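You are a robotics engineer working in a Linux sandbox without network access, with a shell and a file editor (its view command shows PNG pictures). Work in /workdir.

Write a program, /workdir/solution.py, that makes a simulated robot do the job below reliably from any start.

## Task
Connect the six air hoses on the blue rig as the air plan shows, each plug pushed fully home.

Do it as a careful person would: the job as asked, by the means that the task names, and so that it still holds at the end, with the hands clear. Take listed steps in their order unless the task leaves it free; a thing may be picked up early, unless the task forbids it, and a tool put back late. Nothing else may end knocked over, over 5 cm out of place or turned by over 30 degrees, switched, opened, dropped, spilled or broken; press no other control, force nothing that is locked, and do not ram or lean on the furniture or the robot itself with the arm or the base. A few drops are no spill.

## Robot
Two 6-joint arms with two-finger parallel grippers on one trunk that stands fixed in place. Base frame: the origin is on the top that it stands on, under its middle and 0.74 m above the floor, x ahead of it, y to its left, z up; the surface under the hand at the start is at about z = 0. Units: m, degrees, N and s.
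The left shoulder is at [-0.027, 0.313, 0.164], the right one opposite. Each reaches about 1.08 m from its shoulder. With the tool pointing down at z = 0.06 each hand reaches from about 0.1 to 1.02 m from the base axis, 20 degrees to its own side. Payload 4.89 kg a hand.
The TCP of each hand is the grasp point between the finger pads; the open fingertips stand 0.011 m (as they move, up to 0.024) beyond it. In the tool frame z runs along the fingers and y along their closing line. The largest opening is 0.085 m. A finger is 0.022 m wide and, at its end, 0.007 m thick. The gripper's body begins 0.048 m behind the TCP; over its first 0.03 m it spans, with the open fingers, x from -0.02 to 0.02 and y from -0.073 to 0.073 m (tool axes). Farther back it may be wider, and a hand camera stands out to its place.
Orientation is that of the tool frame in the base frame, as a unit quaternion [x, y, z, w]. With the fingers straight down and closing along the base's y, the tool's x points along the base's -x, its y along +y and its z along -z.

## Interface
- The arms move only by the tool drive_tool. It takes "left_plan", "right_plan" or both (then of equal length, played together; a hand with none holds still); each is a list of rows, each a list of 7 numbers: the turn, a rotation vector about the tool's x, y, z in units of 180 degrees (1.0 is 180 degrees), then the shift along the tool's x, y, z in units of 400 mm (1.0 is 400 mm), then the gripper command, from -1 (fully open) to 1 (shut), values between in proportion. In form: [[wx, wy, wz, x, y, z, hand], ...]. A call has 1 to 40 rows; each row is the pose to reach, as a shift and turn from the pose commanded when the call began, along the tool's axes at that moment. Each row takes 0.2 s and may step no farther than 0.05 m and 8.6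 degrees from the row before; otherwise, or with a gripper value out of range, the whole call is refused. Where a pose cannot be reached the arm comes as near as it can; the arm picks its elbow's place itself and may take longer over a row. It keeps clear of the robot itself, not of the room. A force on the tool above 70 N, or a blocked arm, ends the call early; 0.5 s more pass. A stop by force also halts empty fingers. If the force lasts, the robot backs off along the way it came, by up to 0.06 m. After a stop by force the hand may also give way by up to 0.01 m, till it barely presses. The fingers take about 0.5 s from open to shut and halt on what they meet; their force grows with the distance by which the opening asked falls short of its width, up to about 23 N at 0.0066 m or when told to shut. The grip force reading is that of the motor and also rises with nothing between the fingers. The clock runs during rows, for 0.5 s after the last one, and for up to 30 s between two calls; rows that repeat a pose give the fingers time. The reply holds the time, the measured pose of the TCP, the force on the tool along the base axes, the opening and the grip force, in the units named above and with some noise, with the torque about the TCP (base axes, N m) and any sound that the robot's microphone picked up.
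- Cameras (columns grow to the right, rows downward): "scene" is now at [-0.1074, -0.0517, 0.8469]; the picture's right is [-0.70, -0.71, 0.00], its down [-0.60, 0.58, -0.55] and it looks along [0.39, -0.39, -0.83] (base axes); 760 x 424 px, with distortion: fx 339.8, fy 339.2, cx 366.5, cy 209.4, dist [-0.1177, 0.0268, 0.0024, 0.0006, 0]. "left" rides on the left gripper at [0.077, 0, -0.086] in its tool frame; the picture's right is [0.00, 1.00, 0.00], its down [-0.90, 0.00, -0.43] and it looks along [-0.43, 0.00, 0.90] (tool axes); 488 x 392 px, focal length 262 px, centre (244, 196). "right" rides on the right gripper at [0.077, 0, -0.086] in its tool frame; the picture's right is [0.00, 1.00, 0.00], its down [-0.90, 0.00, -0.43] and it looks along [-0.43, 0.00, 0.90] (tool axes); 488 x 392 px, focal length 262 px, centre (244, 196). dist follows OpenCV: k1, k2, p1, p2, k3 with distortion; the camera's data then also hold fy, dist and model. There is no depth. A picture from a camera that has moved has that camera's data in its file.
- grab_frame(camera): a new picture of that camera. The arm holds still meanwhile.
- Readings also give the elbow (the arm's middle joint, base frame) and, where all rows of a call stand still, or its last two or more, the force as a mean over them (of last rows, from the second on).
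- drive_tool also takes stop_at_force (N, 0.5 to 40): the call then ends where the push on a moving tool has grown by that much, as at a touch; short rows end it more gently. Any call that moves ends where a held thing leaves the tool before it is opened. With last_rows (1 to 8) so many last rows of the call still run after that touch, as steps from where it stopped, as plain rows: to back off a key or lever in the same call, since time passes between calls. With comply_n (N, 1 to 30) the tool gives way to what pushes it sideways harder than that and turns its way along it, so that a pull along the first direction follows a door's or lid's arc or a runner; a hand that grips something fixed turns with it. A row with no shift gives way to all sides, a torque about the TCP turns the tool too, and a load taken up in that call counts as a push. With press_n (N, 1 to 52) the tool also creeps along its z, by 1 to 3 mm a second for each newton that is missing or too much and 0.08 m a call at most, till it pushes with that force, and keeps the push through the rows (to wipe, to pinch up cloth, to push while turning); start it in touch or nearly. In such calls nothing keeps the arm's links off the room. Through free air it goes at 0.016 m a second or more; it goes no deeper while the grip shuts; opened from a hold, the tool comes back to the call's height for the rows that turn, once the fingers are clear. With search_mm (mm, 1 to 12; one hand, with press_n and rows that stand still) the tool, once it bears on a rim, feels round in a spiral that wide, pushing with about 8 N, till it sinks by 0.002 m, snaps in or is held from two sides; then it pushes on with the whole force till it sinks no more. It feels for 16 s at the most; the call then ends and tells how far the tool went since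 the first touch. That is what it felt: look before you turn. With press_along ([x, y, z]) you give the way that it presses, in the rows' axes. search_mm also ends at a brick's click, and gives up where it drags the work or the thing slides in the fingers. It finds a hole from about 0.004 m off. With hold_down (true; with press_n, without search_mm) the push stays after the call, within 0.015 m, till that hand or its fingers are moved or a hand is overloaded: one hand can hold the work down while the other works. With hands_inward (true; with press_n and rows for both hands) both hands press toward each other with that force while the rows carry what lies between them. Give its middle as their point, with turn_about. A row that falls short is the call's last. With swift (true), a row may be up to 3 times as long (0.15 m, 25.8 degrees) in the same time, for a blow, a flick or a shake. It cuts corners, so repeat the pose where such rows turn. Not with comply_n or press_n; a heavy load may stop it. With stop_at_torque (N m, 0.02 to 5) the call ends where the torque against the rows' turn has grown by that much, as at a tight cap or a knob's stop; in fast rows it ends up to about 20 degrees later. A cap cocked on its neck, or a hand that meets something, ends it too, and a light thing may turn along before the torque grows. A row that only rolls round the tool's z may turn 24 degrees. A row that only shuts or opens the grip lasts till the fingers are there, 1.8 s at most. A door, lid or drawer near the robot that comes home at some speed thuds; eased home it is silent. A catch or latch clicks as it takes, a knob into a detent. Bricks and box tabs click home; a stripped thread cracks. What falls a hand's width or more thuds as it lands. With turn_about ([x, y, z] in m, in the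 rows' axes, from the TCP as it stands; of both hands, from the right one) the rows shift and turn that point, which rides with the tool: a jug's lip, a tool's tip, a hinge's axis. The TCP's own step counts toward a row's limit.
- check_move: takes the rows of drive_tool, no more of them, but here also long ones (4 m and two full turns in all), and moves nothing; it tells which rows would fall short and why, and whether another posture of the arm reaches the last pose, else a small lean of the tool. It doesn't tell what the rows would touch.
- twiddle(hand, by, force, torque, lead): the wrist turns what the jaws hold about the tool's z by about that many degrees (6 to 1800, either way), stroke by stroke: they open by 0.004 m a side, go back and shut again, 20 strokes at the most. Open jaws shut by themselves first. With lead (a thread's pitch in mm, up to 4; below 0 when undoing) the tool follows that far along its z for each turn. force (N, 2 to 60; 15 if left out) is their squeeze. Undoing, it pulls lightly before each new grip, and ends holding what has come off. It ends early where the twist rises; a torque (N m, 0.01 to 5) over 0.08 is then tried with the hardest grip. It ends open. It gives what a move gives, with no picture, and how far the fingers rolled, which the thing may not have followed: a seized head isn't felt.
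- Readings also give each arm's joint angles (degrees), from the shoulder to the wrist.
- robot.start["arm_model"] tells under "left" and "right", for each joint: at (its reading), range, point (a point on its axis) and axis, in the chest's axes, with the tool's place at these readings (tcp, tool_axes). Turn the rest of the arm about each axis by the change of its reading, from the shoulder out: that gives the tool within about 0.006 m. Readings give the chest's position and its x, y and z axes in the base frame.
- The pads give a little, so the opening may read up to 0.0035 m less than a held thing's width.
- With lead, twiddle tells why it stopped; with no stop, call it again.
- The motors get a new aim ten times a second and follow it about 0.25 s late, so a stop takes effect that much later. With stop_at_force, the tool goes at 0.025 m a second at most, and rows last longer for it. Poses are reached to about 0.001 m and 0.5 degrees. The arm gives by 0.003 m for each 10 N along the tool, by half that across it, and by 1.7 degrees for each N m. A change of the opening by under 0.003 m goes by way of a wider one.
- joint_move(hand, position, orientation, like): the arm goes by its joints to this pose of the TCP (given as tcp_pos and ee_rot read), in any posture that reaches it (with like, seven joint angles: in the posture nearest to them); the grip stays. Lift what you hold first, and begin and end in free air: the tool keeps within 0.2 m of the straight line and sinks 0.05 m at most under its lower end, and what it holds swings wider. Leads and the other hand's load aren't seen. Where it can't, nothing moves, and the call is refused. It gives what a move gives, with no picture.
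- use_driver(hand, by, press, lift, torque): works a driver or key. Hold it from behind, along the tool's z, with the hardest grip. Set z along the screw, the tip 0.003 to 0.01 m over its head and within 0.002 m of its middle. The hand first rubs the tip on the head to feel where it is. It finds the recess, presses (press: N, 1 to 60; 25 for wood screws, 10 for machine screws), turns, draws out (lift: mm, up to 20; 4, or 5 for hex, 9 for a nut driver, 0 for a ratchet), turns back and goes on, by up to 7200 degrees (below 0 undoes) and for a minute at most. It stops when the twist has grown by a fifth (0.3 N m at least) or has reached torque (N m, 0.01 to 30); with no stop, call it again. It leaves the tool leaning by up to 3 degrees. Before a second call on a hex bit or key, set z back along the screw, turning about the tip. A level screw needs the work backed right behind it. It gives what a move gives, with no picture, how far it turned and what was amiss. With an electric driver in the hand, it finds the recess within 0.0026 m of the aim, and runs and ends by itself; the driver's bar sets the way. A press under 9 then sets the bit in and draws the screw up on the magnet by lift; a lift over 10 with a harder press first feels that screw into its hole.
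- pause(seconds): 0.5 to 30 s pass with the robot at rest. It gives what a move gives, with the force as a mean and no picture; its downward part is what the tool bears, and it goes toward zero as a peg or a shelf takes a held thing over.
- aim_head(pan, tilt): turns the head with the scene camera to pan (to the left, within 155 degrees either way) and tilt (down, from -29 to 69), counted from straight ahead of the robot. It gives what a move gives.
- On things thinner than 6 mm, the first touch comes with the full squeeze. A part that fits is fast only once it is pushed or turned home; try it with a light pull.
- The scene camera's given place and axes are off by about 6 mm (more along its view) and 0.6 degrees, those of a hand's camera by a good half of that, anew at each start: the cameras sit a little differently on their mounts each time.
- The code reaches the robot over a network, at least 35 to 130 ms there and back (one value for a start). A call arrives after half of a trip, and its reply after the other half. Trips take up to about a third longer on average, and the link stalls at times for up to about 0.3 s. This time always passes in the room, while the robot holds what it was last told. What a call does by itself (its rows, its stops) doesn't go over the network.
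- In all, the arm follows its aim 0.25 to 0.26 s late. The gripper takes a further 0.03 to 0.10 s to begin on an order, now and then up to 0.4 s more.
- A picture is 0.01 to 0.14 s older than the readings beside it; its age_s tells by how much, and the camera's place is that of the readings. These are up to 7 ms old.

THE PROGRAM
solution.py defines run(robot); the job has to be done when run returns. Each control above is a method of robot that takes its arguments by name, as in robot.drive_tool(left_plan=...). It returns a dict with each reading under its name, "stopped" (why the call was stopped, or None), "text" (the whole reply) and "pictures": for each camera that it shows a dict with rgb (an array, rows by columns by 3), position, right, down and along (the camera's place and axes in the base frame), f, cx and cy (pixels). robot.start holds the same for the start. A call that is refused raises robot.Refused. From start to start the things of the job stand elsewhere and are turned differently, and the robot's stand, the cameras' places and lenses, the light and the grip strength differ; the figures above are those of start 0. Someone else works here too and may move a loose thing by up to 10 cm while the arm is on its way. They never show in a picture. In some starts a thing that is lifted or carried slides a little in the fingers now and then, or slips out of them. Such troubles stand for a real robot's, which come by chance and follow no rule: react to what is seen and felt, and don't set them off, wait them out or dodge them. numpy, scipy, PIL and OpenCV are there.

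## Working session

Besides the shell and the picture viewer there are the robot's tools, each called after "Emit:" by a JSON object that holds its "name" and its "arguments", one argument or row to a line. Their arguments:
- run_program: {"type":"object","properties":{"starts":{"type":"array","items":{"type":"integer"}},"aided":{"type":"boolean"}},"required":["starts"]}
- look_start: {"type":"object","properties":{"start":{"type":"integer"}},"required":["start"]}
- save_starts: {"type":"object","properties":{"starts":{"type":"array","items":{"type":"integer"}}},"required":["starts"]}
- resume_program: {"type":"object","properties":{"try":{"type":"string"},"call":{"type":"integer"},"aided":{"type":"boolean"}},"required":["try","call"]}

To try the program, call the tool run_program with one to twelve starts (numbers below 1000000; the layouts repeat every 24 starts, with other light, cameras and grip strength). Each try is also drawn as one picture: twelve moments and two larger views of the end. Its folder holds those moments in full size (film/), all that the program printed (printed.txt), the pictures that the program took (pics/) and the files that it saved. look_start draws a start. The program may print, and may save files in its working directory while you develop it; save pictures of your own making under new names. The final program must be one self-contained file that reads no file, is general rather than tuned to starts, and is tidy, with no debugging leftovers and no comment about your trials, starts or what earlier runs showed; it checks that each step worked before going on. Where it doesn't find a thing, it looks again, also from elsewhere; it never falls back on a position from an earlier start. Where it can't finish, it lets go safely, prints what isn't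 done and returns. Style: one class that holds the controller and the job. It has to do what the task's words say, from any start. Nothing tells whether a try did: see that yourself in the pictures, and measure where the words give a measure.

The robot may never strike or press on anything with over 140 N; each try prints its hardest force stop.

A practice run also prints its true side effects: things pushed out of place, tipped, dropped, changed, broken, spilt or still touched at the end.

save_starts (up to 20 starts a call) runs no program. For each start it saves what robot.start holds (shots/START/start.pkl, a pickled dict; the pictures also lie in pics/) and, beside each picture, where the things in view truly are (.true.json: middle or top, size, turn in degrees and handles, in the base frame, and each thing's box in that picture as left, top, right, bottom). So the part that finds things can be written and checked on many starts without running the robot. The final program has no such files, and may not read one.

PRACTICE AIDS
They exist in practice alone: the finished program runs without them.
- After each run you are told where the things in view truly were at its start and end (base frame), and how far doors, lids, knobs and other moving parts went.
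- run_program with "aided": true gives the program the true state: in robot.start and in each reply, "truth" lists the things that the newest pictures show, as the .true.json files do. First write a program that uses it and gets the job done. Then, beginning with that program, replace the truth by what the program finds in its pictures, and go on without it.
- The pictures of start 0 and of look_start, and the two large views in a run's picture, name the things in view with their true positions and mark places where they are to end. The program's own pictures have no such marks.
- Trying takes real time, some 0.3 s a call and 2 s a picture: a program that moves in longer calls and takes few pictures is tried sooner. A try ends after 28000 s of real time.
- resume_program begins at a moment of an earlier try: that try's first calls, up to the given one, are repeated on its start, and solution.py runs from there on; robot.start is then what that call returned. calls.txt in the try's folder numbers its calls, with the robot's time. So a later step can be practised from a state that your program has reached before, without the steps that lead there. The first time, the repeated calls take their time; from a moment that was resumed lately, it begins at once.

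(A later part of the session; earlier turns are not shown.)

```bash
cd /workdir && cat src/c_plugs.py
```

```text
    # ------------------------------------------------------------------ finding plugs

    def tint(self, view, colour):
        """How much each pixel looks like this colour, from 0 to 1."""
        if colour not in view.maps:
            rgb = cv2.GaussianBlur(view.rgb.astype(np.float32), (0, 0), 0.6) / self.white[view.camera]
            hue, saturation, value = cv2.split(cv2.cvtColor(rgb, cv2.COLOR_RGB2HSV))
            sheen = 1.5 / (value + 1) + 0.25 * ramp(np.abs(hue - TINTS["blue"][0]), 40, 20)
            if colour == "black":
                level = cv2.blur(cv2.morphologyEx(cv2.medianBlur(value, 5), cv2.MORPH_CLOSE, np.ones((35, 35))), (25, 25))
                level = np.maximum(level, 0.6 * np.median(value[view.clear > 0.5]))
                like = ramp(value / level, 0.8, 0.5) * ramp(saturation - sheen, 0.13, 0.06)
            elif colour == "blackest":
                darkest = cv2.erode(cv2.medianBlur(value, 5), cv2.getStructuringElement(cv2.MORPH_ELLIPSE, (17, 17)))
                like = self.tint(view, "black") * ramp(value / (darkest + 3), 1.9, 1.3)
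            elif colour == "steel":
                like = ramp(saturation - sheen, 0.13, 0.07)
            else:
                off = np.radians(hue - TINTS[colour][0])
                like = ramp(saturation * np.cos(off) / TINTS[colour][1], 0.3, 0.8)
                like *= ramp(saturation * np.abs(np.sin(off)), *((0.06, 0.025) if colour == "blue" else (0.16, 0.08)))
            view.maps[colour] = like.astype(np.float32)
        return view.maps[colour]

    def sleeve_votes(self, colour, views, points, blind):
        """How well a sleeve-sized blob with brass nearby shows at each point.

        A picture that doesn't see a point counts against it with the share given as blind.
        """
        votes, weights = 0, 0.05
        for view in views:
            pixels = project(view, points)
            seen = visible(view, points, colour)
            if seen.max() < 0.5:
                continue
            scale = view.lens[0, 0] / np.median((points[seen > 0.5] - view.pos) @ view.rot[2])
            mask = view.clear if colour == "black" else 1
            core, wide = (cv2.GaussianBlur(self.tint(view, name) * mask, (0, 0), scale * size)
                          for name, size in ((colour, 0.0035), (BESIDE[colour], 0.011)))
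            reach = 2 * int(scale * 0.02) + 1
            brass = cv2.dilate(cv2.GaussianBlur(self.tint(view, "brass"), (0, 0), scale * 0.002), np.ones((reach, reach)))
            weight = min(scale / 600, 1.5) ** 2
            votes = votes + weight * seen * sample((core - 0.7 * wide) * ramp(brass, -0.2, 0.5), pixels)
            weights = weights + weight * np.maximum(seen, blind)
        return votes / weights + np.zeros(len(points))

    def plug_scores(self, colour, views, shoulder, along, blind=0.0):
        """How well plugs at these poses fit the pictures, from 0 to 1."""
        sleeve = ((-0.0045, 0.0054), (0, 0.007), (0.0045, 0.0054), (-0.0105, 0), (0.0105, 0))
        spots = np.array([(t, *side) for side in sleeve for t in (-0.020, -0.012, -0.004)]
                         + [(t, 0, 0.0037) for t in (0.011, 0.018, 0.025)]
                         + [(-0.0285, -0.0015, 0.004), (-0.0285, 0.0015, 0.004), (-0.039, 0, 0.003)])
        total, weights = 0, 0.05
        for view in views:
            across = cross(along, unit(shoulder - view.pos))
            axes = np.stack([along, unit(across), cross(along, unit(across))], -2)
            points = shoulder[..., None, :] + spots @ axes
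            pixels = project(view, points)
            like = sample(self.tint(view, colour), pixels)
            rows = like[..., :9].reshape(like.shape[:-1] + (3, 3)).mean(-1)
            stray = sample(self.tint(view, BESIDE[colour]), pixels[..., 9:18, :])
            fill = 0.5 * rows.mean(-1) + 0.5 * np.minimum(rows[..., 0], rows[..., 2])
            brass = sample(self.tint(view, "brass"), pixels[..., 18:20, :]).mean(-1)
            clear = visible(view, points[..., [0, 1, 18, 15, 16, 17], :], colour)
            steel = sample(self.tint(view, "steel"), pixels[..., 15:18, :]) * (1 - 0.7 * stray[..., 6:])
            steel = (0.5 + (steel - 0.5) * clear[..., 3:]).mean(-1)
            score = (fill * (1 - 0.6 * stray[..., :6].mean(-1)) * ramp(brass, -0.25, 0.7) * ramp(steel, -0.7, 0.6)
                     * ramp(like[..., 20], -2, 0.5))
            seen = clear[..., :3].min(-1) * ramp(np.linalg.norm(across, axis=-1), 0, 0.7)
            weight = np.minimum(0.45 / np.linalg.norm(shoulder - view.pos, axis=-1), 1.5) ** 2
            total, weights = total + weight * seen * score, weights + weight * np.maximum(seen, blind)
        return total / weights

    @staticmethod
    def draw_plug(sight, eye, shoulder, along, blur):
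        """Which share of each line of sight meets the plug's stem, sleeve, cone and first bit of hose."""
        cosine = sight @ along
        sine = np.sqrt(np.maximum(1 - cosine ** 2, 0.02))
        offset = shoulder - eye
        aside = np.abs(sight @ cross(offset, along)) / sine
        place = (cosine * (sight @ offset) - offset @ along) / sine ** 2
        shares = []
        for start, end, radius in (STEM, SLEEVE, CONE, STUB):
            cap = np.abs(cosine) * np.sqrt(np.maximum(radius ** 2 - aside ** 2, 0))
            edges = (radius - aside, (place - start) * sine + cap, (end - place) * sine + cap)
            shares.append(np.prod([0.5 + 0.5 * np.tanh(edge / blur) for edge in edges], 0))
        rest = 1.0
        for k in (3, 2, 1, 0) if offset @ along > 0 else (0, 1, 2, 3):
            shares[k], rest = shares[k] * rest, rest * (1 - shares[k])
        return shares

    def fit_plug(self, colour, views, shoulder, along, prior):
        """Refines a plug's pose against the pictures; prior(shoulder, along) gives further errors to keep small."""
        for softness in (2.0, 0.9):
            patches = []
            for view in views:
                scale = view.lens[0, 0] / max((shoulder - view.pos) @ view.rot[2], 0.05)
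                ends = np.clip(project(view, shoulder + np.outer([-0.028, 0.008], along)), -999, 999).round().astype(int)
                area = cv2.line(np.zeros(view.clear.shape, np.uint8), *map(tuple, ends.tolist()), 1, int(0.024 * scale) + 2)
                distance = np.linalg.norm(shoulder - view.pos)
                free = view.clear > 0.9 if colour == "black" else view.to_robot > distance + 0.02
                v, u = np.nonzero(area * free * (view.range > distance - 0.03))
                keep = (u + v) % 2 == 0 if len(u) > 1200 else slice(None)
                u, v = u[keep], v[keep]
                if len(u) < 30:
                    continue
                sight, blur = rays(view, np.stack([u, v], -1)), softness / scale
                weight = 1 - self.draw_plug(sight, view.pos, shoulder + 0.001 * along, along, blur)[0] * (colour == "black")
                for name in [name for name in self.seated if self.seated[name] == colour]:
                    weight *= ramp(sum(self.draw_plug(sight, view.pos, self.port(name, view.camera), -UP, 0.001)), 0.2, 0.02)
                maps = [self.tint(view, name)[v, u] for name in (colour, BESIDE[colour], "brass")]
                patches.append((view.pos, sight, blur, weight, *maps))
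            base, axes = shoulder, frame(along, np.roll(along, 1) + 0.3)

            def pose(x):
                return base + x[:3] * 0.001, unit(axes @ [x[3] * 0.03, x[4] * 0.03, 1])

            def errors(x):
                out = [prior(*pose(x)), 0.02 * x]
                for eye, sight, blur, weight, like, stray, brass in patches:
                    _, sleeve, cone, stub = self.draw_plug(sight, eye, *pose(x), blur)
                    if colour == "yellow":
                        out += [weight * (sleeve + stub + cone - np.maximum(like, brass))]
                    else:
                        excess = (sleeve + stub) * (1 - like) - (1 - sleeve - stub) * stray
                        out += [weight * excess, 0.7 * weight * (cone - brass)]
                return np.concatenate(out)

            shoulder, along = pose(least_squares(errors, np.zeros(5), max_nfev=12, xtol=1e-2, ftol=1e-3).x)
        return shoulder, along

    @staticmethod
    def lying_prior(lying):
        return lambda shoulder, along: (shoulder[2] + along[2] * np.array([0, -0.024]) - 0.007) / (0.002 if lying else 1.0)

    def find_plugs(self, colour, views, centre, size, lying, count=6, pointing=-0.4 * UP):
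        """The plugs of one colour that the pictures show in a box, best first.

        Those that don't lie flat may point any way but against the given one; the longer that is, the nearer to it.
        """
        step = max(0.003, np.sqrt(size[0] * size[1]) / (110 if lying else 55))
        axes = [c + np.arange(-s, s + 1e-6, step) for c, s in zip(centre, size)]
        points = np.stack(np.meshgrid(*axes), -1).reshape(-1, 3)
        held = [(*self.held_pose(hold, self.joints(hand))[0], 0.024) for hand, hold in self.held.items()
                if hold.ready and not self.home(colour)]
        seated = np.vstack([self.seated_plugs(views[-1].camera)] + held)
        points = points[np.minimum(np.minimum(self.off_rig(points), points[:, 2]), off_spheres(points, seated)) > 0.003]
        blind = 0.0 if lying else 0.5
        votes = self.sleeve_votes(colour, views, points, blind)
        if lying:
            ways = heading(np.arange(0, 360, 10))
        else:
            height = np.linspace(-0.998, 0.998, 440)[:, None]
            ways = heading(137.508 * np.arange(440)) * np.sqrt(1 - height ** 2) + UP * height
            ways = ways[ways @ unit(pointing) > 1.5 * np.linalg.norm(pointing) - 1.2]
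        shifts = np.array([0.006, 0.009, 0.012, 0.015, 0.018])[:, None, None]
        guesses = []
        for _ in range(3 * count):
            if votes.max() < 0.12:
                break
            middle = points[votes.argmax()]
            votes[np.linalg.norm(points - middle, axis=1) < 0.011] = 0
            shoulders, alongs = np.broadcast_arrays(middle + shifts * ways, ways)
            scores = self.plug_scores(colour, views, shoulders, alongs, blind)
            k = np.unravel_index(scores.argmax(), scores.shape)
            guesses.append((scores[k], shoulders[k], alongs[k]))

        plugs = []
        for score, shoulder, along in sorted(guesses, key=lambda guess: -guess[0])[:count]:
            if score > 0.15:
                shoulder, along = self.fit_plug(colour, views, shoulder, along, self.lying_prior(lying))
                score = float(self.plug_scores(colour, views, shoulder, along, blind))
                plugs.append(plug_at(colour, *laid_flat(shoulder, along, 0.0025), score))
        plugs.sort(key=lambda plug: -plug.score)
        return [plug for k, plug in enumerate(plugs) if plug.score > 0.3 and off_spheres(plug.middle, seated) > 0.002
                and all(np.linalg.norm(plug.middle - other.middle) > 0.011 for other in plugs[:k])]

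    def hose_evidence(self, colour, views, points, ways):
        """How well a thin line of this colour shows at these points and runs these ways, from 0 to 1."""
        total, weights = 0, 0.05
        for view in views:
            across = 0.008 * unit(cross(ways, points - view.pos))
            middle, left, right = sample(self.tint(view, colour), project(view, [points, points + across, points - across]))
            weight = visible(view, points, colour) * np.minimum(0.45 / np.linalg.norm(points - view.pos, axis=-1), 1.2) ** 2
            total, weights = total + weight * np.sqrt(np.maximum(middle - 0.5 * (left + right), 0)), weights + weight
        return (total / weights) ** 2

    def trace(self, plug, twin, views):
        """Follows a hose through the pictures from one of its plugs, toward the other if that is known."""
        count = 39
        step = HOSE_LENGTH / count
        bends = np.array([(0, 0, 1)] + [UP + np.tan(bend) * way for bend, number in ((0.12, 4), (0.26, 8), (0.45, 12), (0.68, 12))
                                        for way in heading(np.arange(number) * 360 / number)])
        views = sorted(views, key=lambda view: -visible(view, plug.shoulder - np.outer([0, 0.08, 0.16], plug.along)).sum()
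                       / np.linalg.norm(view.pos - plug.shoulder))[:4]
        lines, ways, scores = (plug.shoulder + CONE[0] * plug.along)[None, None], -plug.along[None], np.zeros(1)
        for k in range(count):
            ways = unit(bends) @ frame(ways, UP + [1e-3, 0, 0]).transpose(0, 2, 1)
            points = lines[:, -1:] + step * ways
            points[..., 2] = np.maximum(points[..., 2], WIDTHS["hose"] / 2)
            ways = unit(points - lines[:, -1:])
            scores = scores[:, None] + self.hose_evidence(plug.colour, views, points, ways)
            scores -= (bends[:, :2] ** 2).sum(-1) + 0.12 * ramp(points[..., 2], 0.003, 0.012)
            if twin is not None:
                rest = np.linalg.norm(points - twin.shoulder - CONE[0] * twin.along, axis=-1)
                scores -= 20 * np.maximum(rest - (count - k) * step, 0)
            order = np.argsort(-scores, None)[:2500]
            cells = np.hstack([points.reshape(-1, 3)[order] // 0.003, ways.reshape(-1, 3)[order] // 0.25]) @ 31.0 ** np.arange(6)
            keep = np.unravel_index(order[np.sort(np.unique(cells, return_index=True)[1])[:400]], scores.shape)
            lines, ways, scores = np.hstack([lines[keep[0]], points[keep][:, None]]), ways[keep], scores[keep]
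        return lines[0]
```

```bash
cd /workdir && cat src/d_plan.py
```

```text
    # ------------------------------------------------------------------ choosing a grasp

    def arches(self, but=None, berth=0.007):
        """The hoses off the table but one, each as a hindrance."""
        stiffness = 1 + np.linspace(-1, 1, 31) ** 4
        return [hindrance(hose, stiffness * (1 if self.connected(colour) else 3), berth)
                for colour, hose in self.hoses.items() if colour != but]

    def strewn(self, plug):
        """The loose hoses round something that is to be gripped, as a hindrance."""
        points = np.vstack([np.zeros((0, 3))] + [hose.outline[::2] for hose in self.lying.values()])
        aside = np.linalg.norm(cross(points - plug.middle, plug.along), axis=1)
        distance = np.linalg.norm(points - plug.middle, axis=1)
        points = points[(distance < 0.18) & ((aside > 0.005) | (distance > 0.06))]
        return [hindrance(points, 3)] if len(points) else []

    @staticmethod
    def brushing(hand, q, hoses):
        """For rows of joint angles, a cost for how deeply the hand would push into these hoses."""
        part, centres, radius = arm_spheres(hand, q, GRASP_GAP)
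        centres, reach = centres[..., part > 2, :], np.float32(radius[part > 2, None])
        camera = np.float32(1 + 0.7 * (arm_model(GRASP_GAP)[1][part > 2, 6:7] > 0.03))
        depths = [((reach + hose.berth - distances(centres, hose.points)) * camera).max((-2, -3)) * hose.weight for hose in hoses]
        return 30 * sum(depth.max(-1, initial=0) for depth in depths)

    def pose_costs(self, hand, points, rots, hoses, other=None):
        """For rows of poses that the hand passes through: how tight they are; infinite where one isn't possible.

        The other arm counts as parked unless its joint angles are given.
        """
        q = inverse(hand, points, rots)
        fingertips = points[..., 2] + finger_reach(GRASP_GAP) * rots[..., 2, 2] - 0.012 * np.abs(rots[..., 2, 1])
        usable = ((q >= JOINT_LOW) & (q <= JOINT_HIGH)).all((-1, -2)) & (np.abs(np.diff(q, axis=-2)).max((-1, -2)) < 1)
        usable &= ((fingertips > 0) & (rots[..., 2, 2] < 0.3)).all(-1)
        q, out = q[usable], np.full(usable.shape, np.inf)
        if not usable.any():
            return out
        margins = self.margins(hand, q, GRASP_GAP, other=self.parking[OTHER[hand]] if other is None else other).min(-2)
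        cost = 0.5 * ramp(margins[..., 2:9].min(-1), 0.025, 0) + 0.5 * ramp(np.abs(np.sin(q[..., 4])).min(-1), 0.55, 0.3)
        cost += 0.5 * ramp(np.minimum(q - JOINT_LOW, JOINT_HIGH - q).min((-1, -2)), 0.15, 0)
        cost += 0.4 * ramp(margins[..., [1, 10]].min(-1), 0.004, 0)
        free = margins.min(-1) >= 0
        cost[free] += self.brushing(hand, q[free], hoses)
        out[usable] = np.where(free, cost, np.inf)
        return out

    def ground(self, points):
        """The height of the rig or the table under these points."""
        return np.max([box[4] * (box_distance((points - self.rig) * LEVEL - UP, box) < 0) for box in RIG_BOXES], 0)

    def grasps(self, hand, plug, part, hoses, other=None):
        """The ways in which a hand can go in to grip this part of a plug."""
        spot = plug.middle - 0.035 * (part == "hose") * plug.along
        height = spot[2] - self.ground(spot)
        depths = (0.012, 0.007) if height > 0.015 else (np.clip(height - 0.001, 0.002, 0.006),)
        grips = [(*grip_pose(part, *grip, depth), 0.3 * (depth < depths[0])) for grip in GRIPS[part] for depth in depths]
        at, axes, shallow = map(np.array, zip(*grips))
        frames = frame(plug.along, UP + [1e-3, 0, 0]) @ frame(UP, heading(np.arange(0, 360, 15)))
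        way_in = at[:, None] - np.array([[0], [0.035], [LEAD_IN]]) * axes[:, None, :, 2]
        points, rots = plug.shoulder + way_in @ frames.transpose(0, 2, 1)[:, None], frames[:, None] @ axes
        costs = self.pose_costs(hand, points, rots[:, :, None], hoses, other) + shallow
        q = inverse(hand, points[:, :, 0], rots)
        return [SimpleNamespace(cost=costs[i, k], hand=hand, plug=plug, part=part, frame=frames[i], at=at[k], axes=axes[k],
                                q=q[i, k], inward=plug.inward @ frames[i], ready=part != "hose", unseen=0)
                for i, k in np.argwhere(np.isfinite(costs))]

    @remembered
    def fit_table(self, hold, port, second):
        """For each azimuth, the cost of pushing a plug held like this into a port, and the joint angles on the way."""
        home, upright, z = self.port(port, hold.hand), plug_frame(AZIMUTHS), hold.axes[:, 2]
        way = hold.at - np.vstack([np.outer(DESCENT, UP), RELEASE * z, RELEASE * z + 0.07 * unit(UP + z)])
        poses = home + way @ upright.transpose(0, 2, 1), (upright @ hold.axes)[:, None]
        hoses = self.arches(hold.plug.colour)
        hoses += [hindrance(hose_curve(self.port(twin_port(port)), -UP, home, -UP), 1.5)] * second
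        costs = self.pose_costs(hold.hand, *poses, hoses) + 0.2 * abs(z[2] - 0.7)
        costs += sum(0.8 * ramp(heading(AZIMUTHS) @ side, 0.7, 1) for name, side in self.blocked if name == port)
        return costs, np.nan_to_num(inverse(hold.hand, *poses))

    @remembered
    def fit_goals(self, hold, helper=None):
        """Where a hand can go to fit its plug, with a helper's hand waiting near.

        The columns are the cost, the plug's side that faces the hose's other port, the port, and each hand's joint angles.
        """
        hand, colour, rows = hold.hand, hold.plug.colour, []
        for port in self.free_ports(colour):
            costs, way = self.fit_table(hold, port, helper is None)
            usable = np.flatnonzero(costs < costs.min() + 2)
            facing = unit((self.port(twin_port(port)) - self.port(port)) * LEVEL) @ plug_frame(AZIMUTHS)
            if helper is None:
                rows += [(costs[k], facing[k], port, way[k, 0]) for k in usable]
            elif len(usable):
                later = min(np.sort(self.fit_table(usual_hold(hand, colour, "sleeve", grip), twin_port(port), True)[0])[:2].mean()
                            for grip in GRIPS["sleeve"])
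                q, waiting = self.waiting_places(helper, port)
                bearings = unit((self.held_pose(helper, q)[0] - self.port(port)) * LEVEL)
                for k in usable[::len(usable) // 15 + 1] if len(q) and np.isfinite(later) else []:
                    apart = arms_apart(hand, way[k, [0, -1], None], GRASP_GAP, q, GRASP_GAP).min(0)
                    total = costs[k] + later + waiting + ramp(apart, 0.05, 0) + ramp(bearings @ heading(AZIMUTHS[k]), 0.1, 0.9)
                    rows += [(total[i], facing[k], port, way[k, 0], q[i])
                             for i in np.argsort(total + 99 * (apart < 0.003))[:8] if apart[i] > 0.003]
        return [np.array(column) for column in zip(*rows)] or [np.zeros(0), np.zeros((0, 3))]

    def best_fit_goals(self, hold, *helper):
        """The best of those goals. A hose falls over where its bend is turned away from its other port."""
        costs, facing, *columns = self.fit_goals(hold, *helper)
        costs = costs + 0.7 * (hold.inward @ hold.inward - facing @ hold.inward)
        best = np.argsort(costs)[:100]
        return [column[best] for column in (costs, *columns)]

    def fitting_cost(self, hand, colour, hold=None):
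        """The least cost of fitting the free plugs of a hose with this hand, the next of them with this hold."""
        helper = [] if self.home(colour) else [usual_hold(OTHER[hand], colour, "stem", (0, 1))]
        holds = [hold] if hold else [usual_hold(hand, colour, "sleeve", grip) for grip in GRIPS["sleeve"]]
        return min(np.append(self.best_fit_goals(hold, *helper)[0], [9, 9])[:2].mean() for hold in holds)

    def clutter(self, option, views):
        """How much of other hoses and plugs shows where the fingers would come down."""
        tips = option.at[2] + finger_reach(GRASP_GAP) * option.axes[2, 2]
        beside = option.plug.shoulder + np.array([(-0.003, y, tips + z) for y in (-0.02, -0.016, -0.012, 0.012, 0.016, 0.02)
                                                  for z in np.arange(-0.015, 0.016, 0.003)]) @ option.frame.T
        shares = [np.max([sample(self.tint(view, colour), project(view, beside)) for colour in PLAN], 0).mean()
                  for view in views if visible(view, beside).mean() > 0.9]
        return min(shares, default=0.05)

    def misses(self, option):
        """How often a grasp like this one has failed."""
        return sum(old.hand == option.hand and np.linalg.norm(old.plug.middle - option.plug.middle) < 0.012
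                   and old.frame[:, 0] @ option.frame[:, 0] > 0.8 for old in self.missed)

    def handles(self, hose):
        """Places along a lying hose, each as the plug that would be gripped there by its hose."""
        found = []
        for k in range(3, len(hose.line) - 3, 2):
            point, along = hose.line[k], hose.ways[k] * (1 if 2 * k > len(hose.line) else -1)
            if point[2] < 0.009:
                point, along = point * LEVEL + WIDTHS["hose"] / 2 * UP, unit(along * LEVEL)
            tail = HOSE_LENGTH * max(k / len(hose.line), 1 - k / len(hose.line))
            if hose.seen[k] > 0.4:
                found.append(plug_at(hose.plugs[0].colour, point + 0.047 * along, along, 0.8 * hose.seen[k], tail=tail))
        return found

    def choose_pick(self, hands, colour, views):
        """The best way to pick up a hose, or the free end of one; it also settles which hand is to fit the plugs."""
        plugs = [self.loose[colour]] if colour in self.loose else self.lying[colour].plugs
        ideal = {hand: self.fitting_cost(hand, colour) for hand in self.rig_fit}
        for parts in (("sleeve", "stem"), ("sleeve", "stem", "hose")):
            options = []
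            for hand, part in product(hands, parts):
                fitter = {"sleeve": hand, "stem": OTHER[hand], "hose": min(ideal, key=ideal.get)}[part]
                if ideal.get(fitter, 9) > min(ideal.values()) + 3:
                    continue
                for plug in plugs + (self.handles(self.lying[colour]) if part == "hose" and colour in self.lying else []):
                    for option in self.grasps(hand, plug, part, self.arches() + self.strewn(plug)):
                        option.fitter, later = fitter, ideal[fitter] + {"sleeve": PASSING, "stem": 0.2, "hose": 2 * PASSING}[part]
                        if part == "sleeve":
                            option.ready = self.fitting_cost(hand, colour, option) < later
                            later = min(later, self.fitting_cost(hand, colour, option))
                        option.cost += later + self.stem_cost(option) + 1 - plug.score + 1.2 * self.misses(option)
                        options.append(option)
            options = sorted(options, key=lambda option: option.cost)[:30]
            for option in options if colour in self.lying else []:
                option.cost += 8 * self.clutter(option, views)
            options.sort(key=lambda option: option.cost)
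            best = next((option for option in options if self.lifting(option, option.q) is not None), None)
            if best and best.cost < min(ideal.values()) + 2 * PASSING:
                break
        return best

    @staticmethod
    def stem_cost(option):
        """How much a grip on the stem is in the way of the hand that is to take the sleeve."""
        return (option.part == "stem") * (0.3 * (option.axes[2, 0] < 0) + 0.5 * max(option.axes[2, 2], 0))

    def catches(self, hand, plug, other, twist):
        """The ways for the empty hand to take the plug that the other one offers at these joint angles, best first."""
        colour, giver = plug.colour, self.held[OTHER[hand]]
        hoses = self.arches(colour, 0.03) + [hindrance(self.hose_to(plug, other), 3)]
        options = self.grasps(hand, plug, "sleeve" if hand == self.fitter else "stem", hoses, other)
        for option in options:
            option.later = self.fitting_cost(hand, colour, option) if hand == self.fitter else 0
            option.cost += option.later + self.stem_cost(option) + self.misses(option)
            option.cost += 0.02 * np.abs(option.q - self.joints(hand)).max() ** 2
        options.sort(key=lambda option: option.cost)
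        sides = [option.frame.tobytes() for option in options]
        options = [option for k, option in enumerate(options) if sides[:k].count(sides[k]) < 3 and option.later < 9][:30]
        for option in options:
            starts = [(option, option.q)] + [(giver, other)] * (not self.home(colour))
            starts.sort(key=lambda start: start[0].hand != self.fitter)
            if starts[0][0].hand == self.fitter and all(hold.ready for hold, _ in starts):
                option.cost += min([entry[0] for entry in self.fittings(starts, twist, 8)], default=9) - option.later
        return sorted(options, key=lambda option: option.cost)

    # ------------------------------------------------------------------ choosing where to carry a plug

    def free_ports(self, colour):
        return [name for name in PLAN[colour] if name not in self.seated]

    def connected(self, colour):
        return not self.free_ports(colour)

    def home(self, colour):
        """The plugs of a hose that are home, each as its shoulder and axes."""
        return [(self.port(name), plug_frame(0)) for name in PLAN[colour] if name in self.seated]

    @staticmethod
    def held_pose(hold, q):
        """The shoulder and axes of a held plug at these joint angles."""
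        p, rot = forward(hold.hand, q)
        axes = rot @ hold.axes.T
        return p - axes @ hold.at, axes

    def offered(self, hold, q):
        """The plug that a hand offers to the other: the one it holds if the first is home, else the one that hangs."""
        (shoulder, axes), plug = self.held_pose(hold, q), hold.plug
        if self.home(plug.colour):
            return plug_at(plug.colour, shoulder, axes[:, 2], doubt=0.025, inward=axes @ hold.inward)
        shoulder, along = hanging_from(hold, shoulder, axes)
        return plug_at(plug.colour, shoulder, along, doubt=0.08, inward=side_toward(along, UP, 0.3))

    def hose_to(self, plug, q=None):
        """The curve of a hose from its plug that is home, or else is held at these joint angles, to this one."""
        ends = self.home(plug.colour) or [self.held_pose(hold, self.joints(hand) if q is None else q)
                                          for hand, hold in self.held.items()]
        return hose_curve(ends[0][0], ends[0][1][:, 2], plug.shoulder, plug.along)

    def strain(self, moves):
        """For holds with rows of joint angles along the first axis: the length of hose needed, and the twist gained."""
        ends = self.home(moves[0][0].plug.colour) + [self.held_pose(hold, q) for hold, q in moves]
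        if len(ends) < 2:
            return np.zeros(moves[0][1].shape[:-1]), np.zeros(moves[0][1].shape[1:-1])
        length, angle = hose_strain(*ends)
        return length + HOSE_LENGTH - min(hold.plug.tail for hold, _ in moves), wrap(np.diff(angle, axis=0)).sum(0)

    def move_costs(self, moves, twist, weight):
        """For holds with their joint angles and goals: the cost of going there straight, and the hose's twist then."""
        t = np.linspace(0, 1, 17).reshape((-1,) + (1,) * moves[0][2].ndim)
        length, gained = self.strain([(hold, q + t * (goals - q)) for hold, q, goals in moves])
        travel = sum(np.abs((goals - q) * JOINT_WEIGHT).max(-1) ** 2 for _, q, goals in moves)
        return 0.04 * travel + weight * (twist + gained) ** 2 + ramp(length.max(0), 0.28, 0.4), twist + gained

    def fittings(self, starts, twist, count):
        """From holds with their joint angles, the fitter's first: so many goals over a port, with that port; best first."""
        if not len(self.fit_goals(*[hold for hold, _ in starts])[0]):
            return []
        costs, ports, *goals = self.best_fit_goals(*[hold for hold, _ in starts])
        costs = costs + self.move_costs([(*start, goal) for start, goal in zip(starts, goals)], twist, 0.15)[0]
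        best = np.argsort(costs)[:count]
        if len(starts) == 2:
            own, other = [q + np.linspace(0.1, 0.9, 6)[:, None, None] * (goal[best] - q) for (_, q), goal in zip(starts, goals)]
            costs[best] += ramp(arms_apart(starts[0][0].hand, own, GRASP_GAP, other, GRASP_GAP), 0, -0.06).sum(0) / 3
        return [(costs[k], {hold.hand: goal[k] for (hold, _), goal in zip(starts, goals)}, str(ports[k]))
                for k in best[np.argsort(costs[best])]]

    def poises(self, hold, shoulders, frames, other=None):
        """Of these poses for a held plug, the possible ones: their joint angles and costs."""
        points, rots = shoulders + frames @ hold.at, frames @ hold.axes
        way = points[:, None] - np.array([[0], [LEAD_IN]]) * rots[:, None, :, 2]
        costs = self.pose_costs(hold.hand, way, rots[:, None], self.arches(hold.plug.colour, 0.02), other)
        q, costs = inverse(hold.hand, points, rots)[np.isfinite(costs)], costs[np.isfinite(costs)]
        solid, soft = self.load_margins(hold, q, False)
        return q[solid > 0.02], (costs + 1.5 * ramp(soft, 0.05, 0))[solid > 0.02]

    @remembered
    def waiting_places(self, hold, port):
        """Where a hand can hold its plug while the other plug of the hose goes down into a port."""
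        bearing, out, height, swing, pitch, roll = self.rng.uniform((0, 0.06, 0.13, -70, 0, 0), (360, 0.24, 0.3, 70, 100, 360),
                                                                    (9000, 6)).T
        shoulders = self.port(port) * LEVEL + out[:, None] * heading(bearing) + height[:, None] * UP
        frames = plug_frame(bearing + swing, pitch, roll)
        needed = [hose_strain((self.port(port) + rise * UP, plug_frame(0)), (shoulders, frames))[0] for rise in (0, DESCENT[0])]
        keep = np.max(needed, 0) < hold.plug.tail - 0.045
        q, costs = self.poises(hold, shoulders[keep], frames[keep])
        best = np.argsort(costs + self.rng.uniform(0, 0.5, len(q)))[:160]
        return q[best], costs[best]

    def showing_places(self, hold):
        """Where a hand can hold its plug so that the other one hangs in the open, best low over the bare table."""
        samples = self.rng.uniform((0.22, -0.35, 0.17, 0, 85, 0), (self.rig[0] + 0.2, 0.35, 0.4, 360, 150, 360), (6000, 6))
        tips, frames = samples[:, :3] - STEM[1] * UP, plug_frame(*samples[:, 3:].T)
        keep = np.min([self.off_rig(tips), self.off_card(tips), off_spheres(tips, self.hose_points(hold.plug.colour)),
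                       off_spheres(tips, MAST) - 0.08], 0) > 0.12
        q, costs = self.poises(hold, (samples[:, :3] - hanging_from(hold, 0, frames)[0])[keep], frames[keep])
        shoulders, frames = self.held_pose(hold, q)
        below = shoulders * LEVEL
        bare = np.min([self.off_rig(below), self.off_card(below), off_spheres(below, self.feet()), below[:, 1] - self.rig[1] + 0.45], 0)
        return q, costs + 0.6 * ramp(bare, 0.15, 0) + shoulders[:, 2] - 0.4 + 0.4 * (1 + frames[:, 2] @ hold.inward) ** 2

    def meetings(self, hold):
        """Goals for a hand at which the other one can take the plug that it offers, best first."""
        hand, seats = hold.hand, [name for name in PLAN[hold.plug.colour] if name in self.seated]
        q, costs = self.waiting_places(hold, *seats) if seats else self.showing_places(hold)
        travel, twists = self.move_costs([(hold, self.joints(hand), q)], self.twist, 0.03)
        costs, found = costs + travel, []
        for k in np.argsort(costs + self.rng.uniform(0, 0.6, len(q)))[:40]:
            options = self.catches(OTHER[hand], self.offered(hold, q[k]), q[k], twists[k])
            if options:
                found.append((costs[k] + np.mean([option.cost for option in options[:3]]) + 1 / len(options), {hand: q[k]}))
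            if len(found) == 16:
                break
        return sorted(found, key=lambda entry: entry[0])

    def partings(self, hold):
        """Goals for both hands at which this plug is held where it would hang from the other anyway, best first."""
        keeper, found = self.held[OTHER[hold.hand]], []
        q, costs = self.showing_places(keeper)
        costs = costs + 0.04 * np.abs((q - self.joints(keeper.hand)) * JOINT_WEIGHT).max(-1) ** 2
        for k in np.argsort(costs)[:16]:
            shoulder = hanging_from(keeper, *self.held_pose(keeper, q[k]))[0] + (0.015 + 0.7 * (keeper.plug.tail - hold.plug.tail)) * UP
            own, total = self.poises(hold, shoulder, plug_frame(*self.rng.uniform(0, (360, 45, 360), (150, 3)).T), q[k])
            if len(own):
                moves = [(hold, self.joints(hold.hand), own), (keeper, self.joints(keeper.hand), q[k, None])]
                total += costs[k] + self.move_costs(moves, self.twist, 0.05)[0]
                found.append((total.min(), {hold.hand: own[total.argmin()], keeper.hand: q[k]}))
        return sorted(found, key=lambda entry: entry[0])

    # ------------------------------------------------------------------ carrying

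    def load_margins(self, hold, q, hanging):
        """The free distance of a held plug, and of one that hangs from it, from solid things and from other hoses."""
        shoulder, axes = self.held_pose(hold, q)
        load, width = [shoulder + t * axes[..., 2] for t in (-0.01, 0.012, 0.028)], [0.008] * 3
        if hanging:
            far = hanging_from(hold, shoulder, axes)[0] - STEM[1] * UP
            load, width = load + [shoulder + t * (far - shoulder) for t in (0.5, 0.75, 1)], width + [0.04] * 3
        load = np.stack(load, -2)
        fixed = np.vstack([self.seated_plugs(hold.hand), MAST] + [self.body(hand)[:4] for hand in HANDS]
                          + [self.body(hand) for hand in HANDS if hand not in self.held])
        solid = np.min([self.off_rig(load), self.off_card(load), load[..., 2], off_spheres(load, fixed)], 0)
        return (solid - width).min(-1), (off_spheres(load, self.hose_points(hold.plug.colour)) - width).min(-1)

    def hose_margin(self, moves):
        """For holds with rows of joint angles: how far their hose is from winding round a hand."""
        plug = moves[0][0].plug
        ends = [(shoulder, axes[..., 2]) for shoulder, axes in self.home(plug.colour) + [self.held_pose(*move) for move in moves]]
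        ends += [hanging_from(moves[0][0], *self.held_pose(*moves[0]))]
        curve, margins = hose_curve(*ends[0], *ends[1])[:, 4:-4:2, None], []
        for hold, q in moves:
            part, centres, radius = arm_spheres(hold.hand, q, WIDTHS["sleeve"])
            margins += [(np.linalg.norm(curve - centres[:, None, part > 2], axis=-1) - radius[part > 2]).min((1, 2)),
                        -0.05 * (link_axes(q)[:, 5, 2] - 0.4)]
        return np.min(margins, 0)

    def carry_margins(self, steps, room):
        """The margins of the arms that hold a hose, of its plugs, and of its length, for rows of their joint angles."""
        moves = [(self.held[hand], q) for hand, q in steps.items()]
        hanging = len(self.free_ports(moves[0][0].plug.colour)) > len(moves)
        columns = [HOSE_LENGTH - 0.025 - self.strain(moves)[0], self.hose_margin(moves) if room else np.ones(len(moves[0][1]))]
        for hold, q in moves:
            solid, soft = self.load_margins(hold, q, hanging)
            columns += [self.margins(hold.hand, q, room=room, other=steps.get(OTHER[hold.hand]), but=hold.plug.colour),
                        solid, soft if room else solid]
        return np.column_stack(columns)

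    def lifting(self, hold, q):
        """Steps that raise a plug from these joint angles till it, or one that hangs from it, is clear; None if none do."""
        hand, (shoulder, _), (p, rot) = hold.hand, self.held_pose(hold, q), forward(hold.hand, q)
        outward = unit((p - self.body(hand)[0, :3]) * LEVEL)
        drifts = [heading(180) * 0.45] * int(self.off_card(shoulder) < 0.15) + [0 * outward, 0.2 * outward, -0.3 * outward]
        heights = (0.118, 0.105, shoulder[2] + 0.01) if self.home(hold.plug.colour) else (0.32, 0.22, 0.13, 0.05)
        for height, drift in product(heights, drifts):
            rise = height - shoulder[2]
            if rise < 0.009:
                return q[None]
            steps = inverse(hand, p + np.linspace(0.008 * UP, rise * (UP + drift), 20), rot[None])
            free = self.clearance(hand, steps, gap=WIDTHS["sleeve"], other=self.parking[OTHER[hand]])
            if free.min() > -0.002 and np.abs(np.diff(steps, axis=0)).max() < 0.5:
                return steps
        return None

    def plan_carry(self, entries):
        """The first of these goals to which there is a way that doesn't wind the hose up, and the steps of that way."""
        for room, turns, count in ((0.015, 120, 3), (0.003, 200, 5), (0.0, 300, 8)):
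            for entry in entries[:count]:
                hands = list(entry[1])

                def parted(q):
                    return {hand: q[:, 6 * k:6 * k + 6] for k, hand in enumerate(hands)}

                start, goal = np.concatenate([self.joints(hand) for hand in hands]), np.concatenate(list(entry[1].values()))
                steps = self.route(start, goal, np.tile(JOINT_WEIGHT, len(hands)), lambda q: self.carry_margins(parted(q), room), turns)
                if steps is not None:
                    twist = self.twist + self.strain([(self.held[hand], q) for hand, q in parted(steps).items()])[1]
                    if abs(twist) < max(4.2, abs(self.twist)) or not room:
                        return entry, parted(steps), twist
        raise Failed("no way to carry the hose on")
```

```bash
cd /workdir && sed -n 1,290p src/e_job.py
```

```text
    # ------------------------------------------------------------------ finding the hoses

    def use(self, hand, gap):
        """Gives this hand the room to work, unless the other one holds a plug."""
        if OTHER[hand] not in self.held:
            self.park(OTHER[hand])
        self.working, self.gap[hand] = hand, gap

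    def nearest_hand(self, place):
        return min(self.rig_fit, key=lambda hand: np.linalg.norm(self.body(hand)[0, :3] - place) + 0.1 * self.rng.random())

    def survey(self, side):
        """Pictures that cover the table on one side of the rig."""
        x, y = np.mgrid[-0.36:0.18:0.03, -0.015:0.53:0.03]
        spots = self.rig + np.stack([x, side * y, 0 * x + SLEEVE[2]], -1).reshape(-1, 3)
        spots = spots[np.min([self.off_rig(spots * LEVEL), self.off_card(spots), off_spheres(spots, self.feet())], 0) > 0.01]
        near, seen, tried = distances(spots, spots) < 0.16, np.zeros(len(spots)), np.zeros(len(spots))
        views = []
        for _ in range(5):
            need = np.interp(seen, (0, 1, 1.6), (1, 0.25, 0)) * 0.5 ** tried
            patch = near[np.argmax(near @ need)]
            if need[patch].sum() < 6:
                break
            targets = spots[patch & (need >= np.median(need[patch]))]
            reach = {hand: np.linalg.norm(self.body(hand)[0, :2] - targets.mean(0)[:2]) for hand in self.rig_fit}
            for hand in sorted(reach, key=lambda hand: abs(reach[hand] - 0.4) + 0.15 * (hand != self.working)):
                self.use(hand, FULL_GAP)
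                view = self.look_at(hand, targets, (0.38, 0.46), (55, 70, 88), lambda back, _: -2 * back[:, 2], 0.05)
                if view is not None:
                    views.append(view)
                    seen += visible(view, spots) * ramp(np.linalg.norm(spots - view.pos, axis=1), 0.7, 0.55)
                    break
            tried += patch
        return views

    def views_round(self, hand, targets, ranges, elevations, count):
        """Pictures of a wide place from several sides."""
        self.use(hand, FULL_GAP)
        views = []

        def cost(back, _):
            return sum(2 * ramp(back @ unit(view.pos - targets.mean(0)), 0.7, 1) for view in views) - back[:, 2]

        for _ in range(count):
            view = self.look_at(hand, targets, ranges, elevations, cost, 0.04)
            views += [view] * (view is not None)
        return views

    def find_hose(self, colour, views, centre, size):
        """Finds a hose that lies loose, with its plugs and its line, and says whether it did."""
        plugs = self.find_plugs(colour, views, centre * LEVEL + SLEEVE[2] * UP, (*size, 0), True)
        if not plugs or plugs[0].score < 0.6:
            raised = self.find_plugs(colour, views, centre * LEVEL + 0.055 * UP, (*np.minimum(size, 0.22), 0.045), False)
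            plugs = raised if raised and raised[0].score > max([0.5] + [plug.score for plug in plugs]) else plugs
        if not plugs or plugs[0].score < 0.4:
            self.lying.pop(colour, None)
            return False
        plugs = plugs[:1] + [plug for plug in plugs[1:] if np.linalg.norm(plug.middle - plugs[0].middle) < 0.25][:1]
        line = self.trace(plugs[0], plugs[1] if plugs[1:] and plugs[1].score > 0.5 else None, views)
        for plug in plugs:
            plug.inward = side_toward(plug.along, line.mean(0) - plug.shoulder, 0.015)
        ways = unit(np.gradient(line, axis=0))
        seen = self.hose_evidence(colour, views, line, ways)
        sure = np.minimum(maximum_filter1d(seen, 3, origin=1), maximum_filter1d(seen, 3, origin=-1)) > 0.45
        sure &= distances(line, np.array([plug.shoulder + CONE[0] * plug.along for plug in plugs])).min(-1) > 0.009
        outline = [point + way * shift for point, way in zip(line[sure], ways[sure]) for shift in (-0.003, 0, 0.003)]
        outline = np.array(outline + [plug.shoulder + t * plug.along for plug in plugs if plug.score > 0.5 or plug is plugs[0]
                                      for t in np.r_[-0.021:-0.002:0.003, 0.004:0.03:0.003]])
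        self.lying[colour] = SimpleNamespace(plugs=plugs, line=line, ways=ways, seen=minimum_filter1d(seen, 3),
                                             outline=outline, under=[])
        return True

    def note_crossings(self, colour, views):
        """Records which hoses hide a bit of this one, in the pictures that look at that bit from most nearly above."""
        hose = self.lying[colour]
        weights = np.array([visible(view, hose.outline) * unit(view.pos - hose.outline)[:, 2] ** 8 for view in views])

        def share(name):
            like = [sample(self.tint(view, name), project(view, hose.outline)) for view in views]
            return (weights * like).sum(0) / (weights.sum(0) + 0.02)

        hose.under = [name for name, other in self.lying.items() if name != colour and np.any(
            (share(name) - share(colour) > 0.7) & (distances(hose.outline, other.outline).min(-1) < 0.025))]

    def find_hoses(self):
        """Surveys the table and the rig and finds all hoses that still lie there."""
        first, second = (1, -1) if self.working == "left" else (-1, 1)
        self.overview = self.survey(first) + self.survey(second)
        self.overview += self.views_round(self.working, np.array([self.port(name) for name in PORTS]), (0.36, 0.44), (60, 85), 2)
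        for colour in PLAN:
            if colour not in self.seated.values():
                self.find_hose(colour, self.overview, self.rig + (-0.04, 0.04, 0), (0.36, 0.57))
        for colour in self.lying:
            self.note_crossings(colour, self.overview)

    def close_views(self, hand, targets, preferred, elevations, views, count=2):
        """Adds pictures of a place, each from well apart of the others, till there are so many."""
        def cost(back, _):
            return preferred(back) + sum(3 * ramp(np.abs(back @ unit(view.pos - targets.mean(0))), 0.65, 0.95)
                                         for view in views)

        for _ in range(count - len(views)):
            view = self.look_at(hand, targets, (0.2, 0.25, 0.32), elevations, cost, room=0.02)
            views = views + [view] * (view is not None)
        if not views:
            raise Failed("no place to look from")
        return views

    def sight_lying(self, colour):
        """Picks the hand for a hose on the table and takes a close look with it."""
        if colour in self.fallen:
            place = self.fallen.pop(colour)
            views = self.views_round(self.nearest_hand(place), place + 0.14 * heading(np.arange(0, 360, 30)), (0.4, 0.46), (55, 70, 88), 3)
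            self.overview += views
            if views:
                self.find_hose(colour, views, place, (0.27, 0.27))
        if colour not in self.lying:
            self.find_hoses()
        if colour not in self.lying:
            raise Failed("the %s hose was not found" % colour)
        hose, option = self.lying[colour], self.choose_pick(HANDS, colour, self.overview)
        hand, aim = (option.hand, option.plug) if option else (self.working, hose.plugs[0])
        targets = np.vstack([aim.middle] + [plug.middle for plug in hose.plugs] + [hose.outline[::len(hose.outline) // 3]])
        self.use(hand, FULL_GAP)
        views = self.close_views(hand, targets, lambda back: 1.5 * np.abs(back @ aim.along) - back[:, 2], (45, 60, 75, 88), [])
        if not self.find_hose(colour, views, hose.plugs[0].middle, (0.15, 0.15)):
            raise Failed("the %s hose is not where it was" % colour)
        self.note_crossings(colour, views)
        return hand, views

    def pinned(self, plug, views):
        """Whether two pictures from well apart both show the plug."""
        backs = np.reshape([unit(view.pos - plug.middle) for view in views
                            if self.plug_scores(plug.colour, [view], plug.shoulder, plug.along) > 0.5], (-1, 3))
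        return np.abs(backs @ backs.T).min(initial=1) < 0.9

    def sight_plug(self, hand, colour, pointing=-0.4 * UP):
        """Measures the pose of a hose's free or offered plug, from close by. Returns the pictures, or None if it isn't there."""
        guess, views = self.loose[colour], []
        self.use(hand, GRASP_GAP)
        for count in (2, 3, 4, 5):
            targets = guess.shoulder + np.outer([0, -0.015, -0.03], guess.along)
            targets = np.vstack([targets, guess.middle + 0.45 * guess.doubt * heading(np.arange(0, 360, 120))])
            views = self.close_views(hand, targets, lambda back: 1.5 * (back @ guess.along) ** 2, (5, 20, 32, 45, 60, 80), views, count)
            plugs = self.find_plugs(colour, views, guess.middle, np.full(3, max(guess.doubt, 0.03)), False, 4, pointing)
            for plug in plugs:
                if self.pinned(plug, views):
                    self.note_loose(plug)
                    return views
            if plugs and plugs[0].score > 0.45:
                guess = plug_at(colour, plugs[0].shoulder, plugs[0].along, doubt=max(guess.doubt * 0.7, 0.03))
            elif count > 2:
                break
        return None

    def sight_loose(self, colour):
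        """Picks the hand for the free end of a hose whose other plug is home and takes a close look with it."""
        if colour not in self.loose:
            self.search_loose(colour)
        option = self.choose_pick(HANDS, colour, [])
        hand = option.hand if option else self.working
        views = self.sight_plug(hand, colour)
        if views is None:
            self.mistaken.append(self.loose.pop(colour).middle)
            raise Failed("the free %s plug was not where it was expected" % colour)
        return hand, views

    def search_loose(self, colour):
        """Looks for the free plug of a half connected hose everywhere within the hose's reach."""
        base = self.home(colour)[0][0] * LEVEL
        views = self.views_round(self.nearest_hand(base), base + 0.14 * heading(np.arange(0, 360, 30)) + 0.02 * UP, (0.4, 0.46), (50, 65, 85), 4)
        plugs = []
        for height, size, lying in ((0.07, (0.1, 0.1, 0.063), False), (0.07, (0.31, 0.31, 0.063), False), (0.007, (0.31, 0.31, 0), True)):
            plugs += self.find_plugs(colour, views, base + height * UP, size, lying, 5) if views else []
        if not plugs:
            raise Failed("the free %s plug was not found" % colour)
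        plug = max(plugs, key=lambda plug: plug.score - 0.25 * sum(np.linalg.norm(plug.middle - place) < 0.02 for place in self.mistaken))
        self.note_loose(plug_at(colour, plug.shoulder, plug.along, doubt=0.04))

    def search_held(self, hold):
        """Looks for the plug that a hand offers everywhere round and under that hand. Says whether it was found."""
        colour, hand = hold.plug.colour, OTHER[hold.hand]
        size = np.array([0.12, 0.12, 0.12] if self.home(colour) else [0.16, 0.16, 0.22])
        centre = self.held_pose(hold, self.joints(hold.hand))[0] - (size[2] - 0.08) * UP
        targets = centre + 0.6 * size * np.array(list(product((-1, 1), repeat=3)))
        views = self.views_round(hand, targets, (0.33, 0.4, 0.47), (5, 20, 35, 50), 3)
        plugs = self.find_plugs(colour, views, centre, size, False) if views else []
        if plugs:
            self.note_loose(plug_at(colour, plugs[0].shoulder, plugs[0].along, doubt=0.04))
        return bool(plugs)

    def sight_offer(self, hold):
        """Measures the pose of the plug that a hand offers, and returns the pictures."""
        colour, taker = hold.plug.colour, OTHER[hold.hand]
        expected = self.loose[colour]
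        views = self.sight_plug(taker, colour, expected.along * (1.0 if self.home(colour) and self.holds(hold) else 0.7))
        if not views and self.home(colour) and hold.part == "sleeve" and self.holds(hold):
            return []
        views = views or (self.search_held(hold) and self.sight_plug(taker, colour))
        self.check_holds()
        if not views:
            hold.unseen += 1
            if hold.unseen == 2:
                self.set_down()
            raise Failed("the offered %s plug was not seen" % colour)
        plug = self.loose[colour]
        plug.inward = side_toward(plug.along, expected.inward if self.home(colour) else UP, 0.3)
        return views

    def note_loose(self, plug):
        """Records where the plug is that is to be taken next, and the hose that leads to it."""
        self.loose[plug.colour], self.hoses[plug.colour] = plug, self.hose_to(plug)

    def note_held(self):
        """Records where the hose in the hands is."""
        hold = list(self.held.values())[-1]
        colour = hold.plug.colour
        if len(self.held) == 1:
            self.note_loose(self.offered(hold, self.joints(hold.hand)))
        else:
            shoulder, axes = self.held_pose(hold, self.joints(hold.hand))
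            self.loose.pop(colour, None)
            self.hoses[colour] = self.hose_to(plug_at(colour, shoulder, axes[:, 2]))

    # ------------------------------------------------------------------ handling a plug

    def sight_again(self, option, views):
        """The pose of what is to be gripped, from one more picture taken just before it."""
        plug, view = option.plug, self.look(option.hand)
        if plug.tail < HOSE_LENGTH:
            shifts = np.arange(-0.008, 0.0081, 0.001)[:, None] * option.frame[:, 1]
            points = plug.shoulder + shifts[:, None] - np.outer([0.039, 0.047, 0.055], plug.along)
            scores = self.hose_evidence(plug.colour, [view], points, plug.along).mean(-1)
            shoulder, along, score = plug.shoulder + shifts[scores.argmax()], plug.along, scores.max()
        else:
            prior = self.lying_prior(plug.middle[2] < 0.01)
            shoulder, along = self.fit_plug(plug.colour, views + [view], plug.shoulder, plug.along, prior)
            score = sample(self.tint(view, plug.colour), project(view, shoulder - np.outer([0.005, 0.012, 0.019], along))).max()
            shoulder, along = laid_flat(shoulder, along, 0.0015)
        if score < 0.25 and visible(view, plug.middle, plug.colour) > 0.9:
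            raise Failed("the %s hose is no longer there" % plug.colour)
        return shoulder, along

    def take(self, option, views):
        """Goes in to grip, and records how the thing sits in the fingers."""
        hand, rot = option.hand, option.frame @ option.axes
        self.use(hand, GRASP_GAP)
        try:
            self.go(hand, inverse(hand, option.plug.shoulder + option.frame @ option.at - LEAD_IN * rot[:, 2], rot), room=0.02)
            shoulder, along = self.sight_again(option, views) if views else (option.plug.shoulder, option.plug.along)
            axes = frame(along, option.frame[:, 0])
            goal, rot = shoulder + axes @ option.at, axes @ option.axes
            self.line(hand, goal - 0.03 * rot[:, 2], rot, hold=0, stop_at_force=8)
            if not self.line(hand, goal, step=0.005, hold=2, stop_at_force=8):
                self.line(hand, self.aim[hand][0] - 0.001 * rot[:, 2])
            p, rot = self.pose(hand)
            if np.linalg.norm(p - goal) < 0.004:
                self.line(hand, gap=0.0, hold=1)
            if not self.holds(option):
                self.let_go(hand)
                raise Failed("the %s hose was missed" % option.plug.colour)
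        except Failed:
            self.missed.append(option)
            raise
        flat = [1, 0, 1]
        option.at, option.axes = (p - shoulder) @ axes * flat, frame(rot[:, 2] @ axes * flat, rot[:, 0] @ axes * flat)
        self.held[hand] = option

    def holds(self, hold):
        """Whether the fingers have what they were meant to take."""
        excess = self.state[hold.hand + "_finger_gap"] - WIDTHS[hold.part]
        return self.gap[hold.hand] == 0 and -0.0035 < excess < 0.0015

    def let_go(self, hand):
        """Opens the fingers a little and takes them away."""
        self.held.pop(hand, None)
        self.line(hand, gap=GRASP_GAP - 0.002, hold=1)
        self.shift(hand, -RELEASE * self.aim[hand][1][:, 2], hold=0, stop_at_force=8)
        self.withdraw(hand)

    def check_holds(self):
        """Notes which hands have lost their plug."""
        for hand, hold in list(self.held.items()):
            gap, colour = self.state[hand + "_finger_gap"], hold.plug.colour
            if gap < 0.002:
                self.give_up(hand)
                raise Failed("the %s hose slipped from the %s hand" % (colour, hand))
            if not self.holds(hold):
                hold.ready = False
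```

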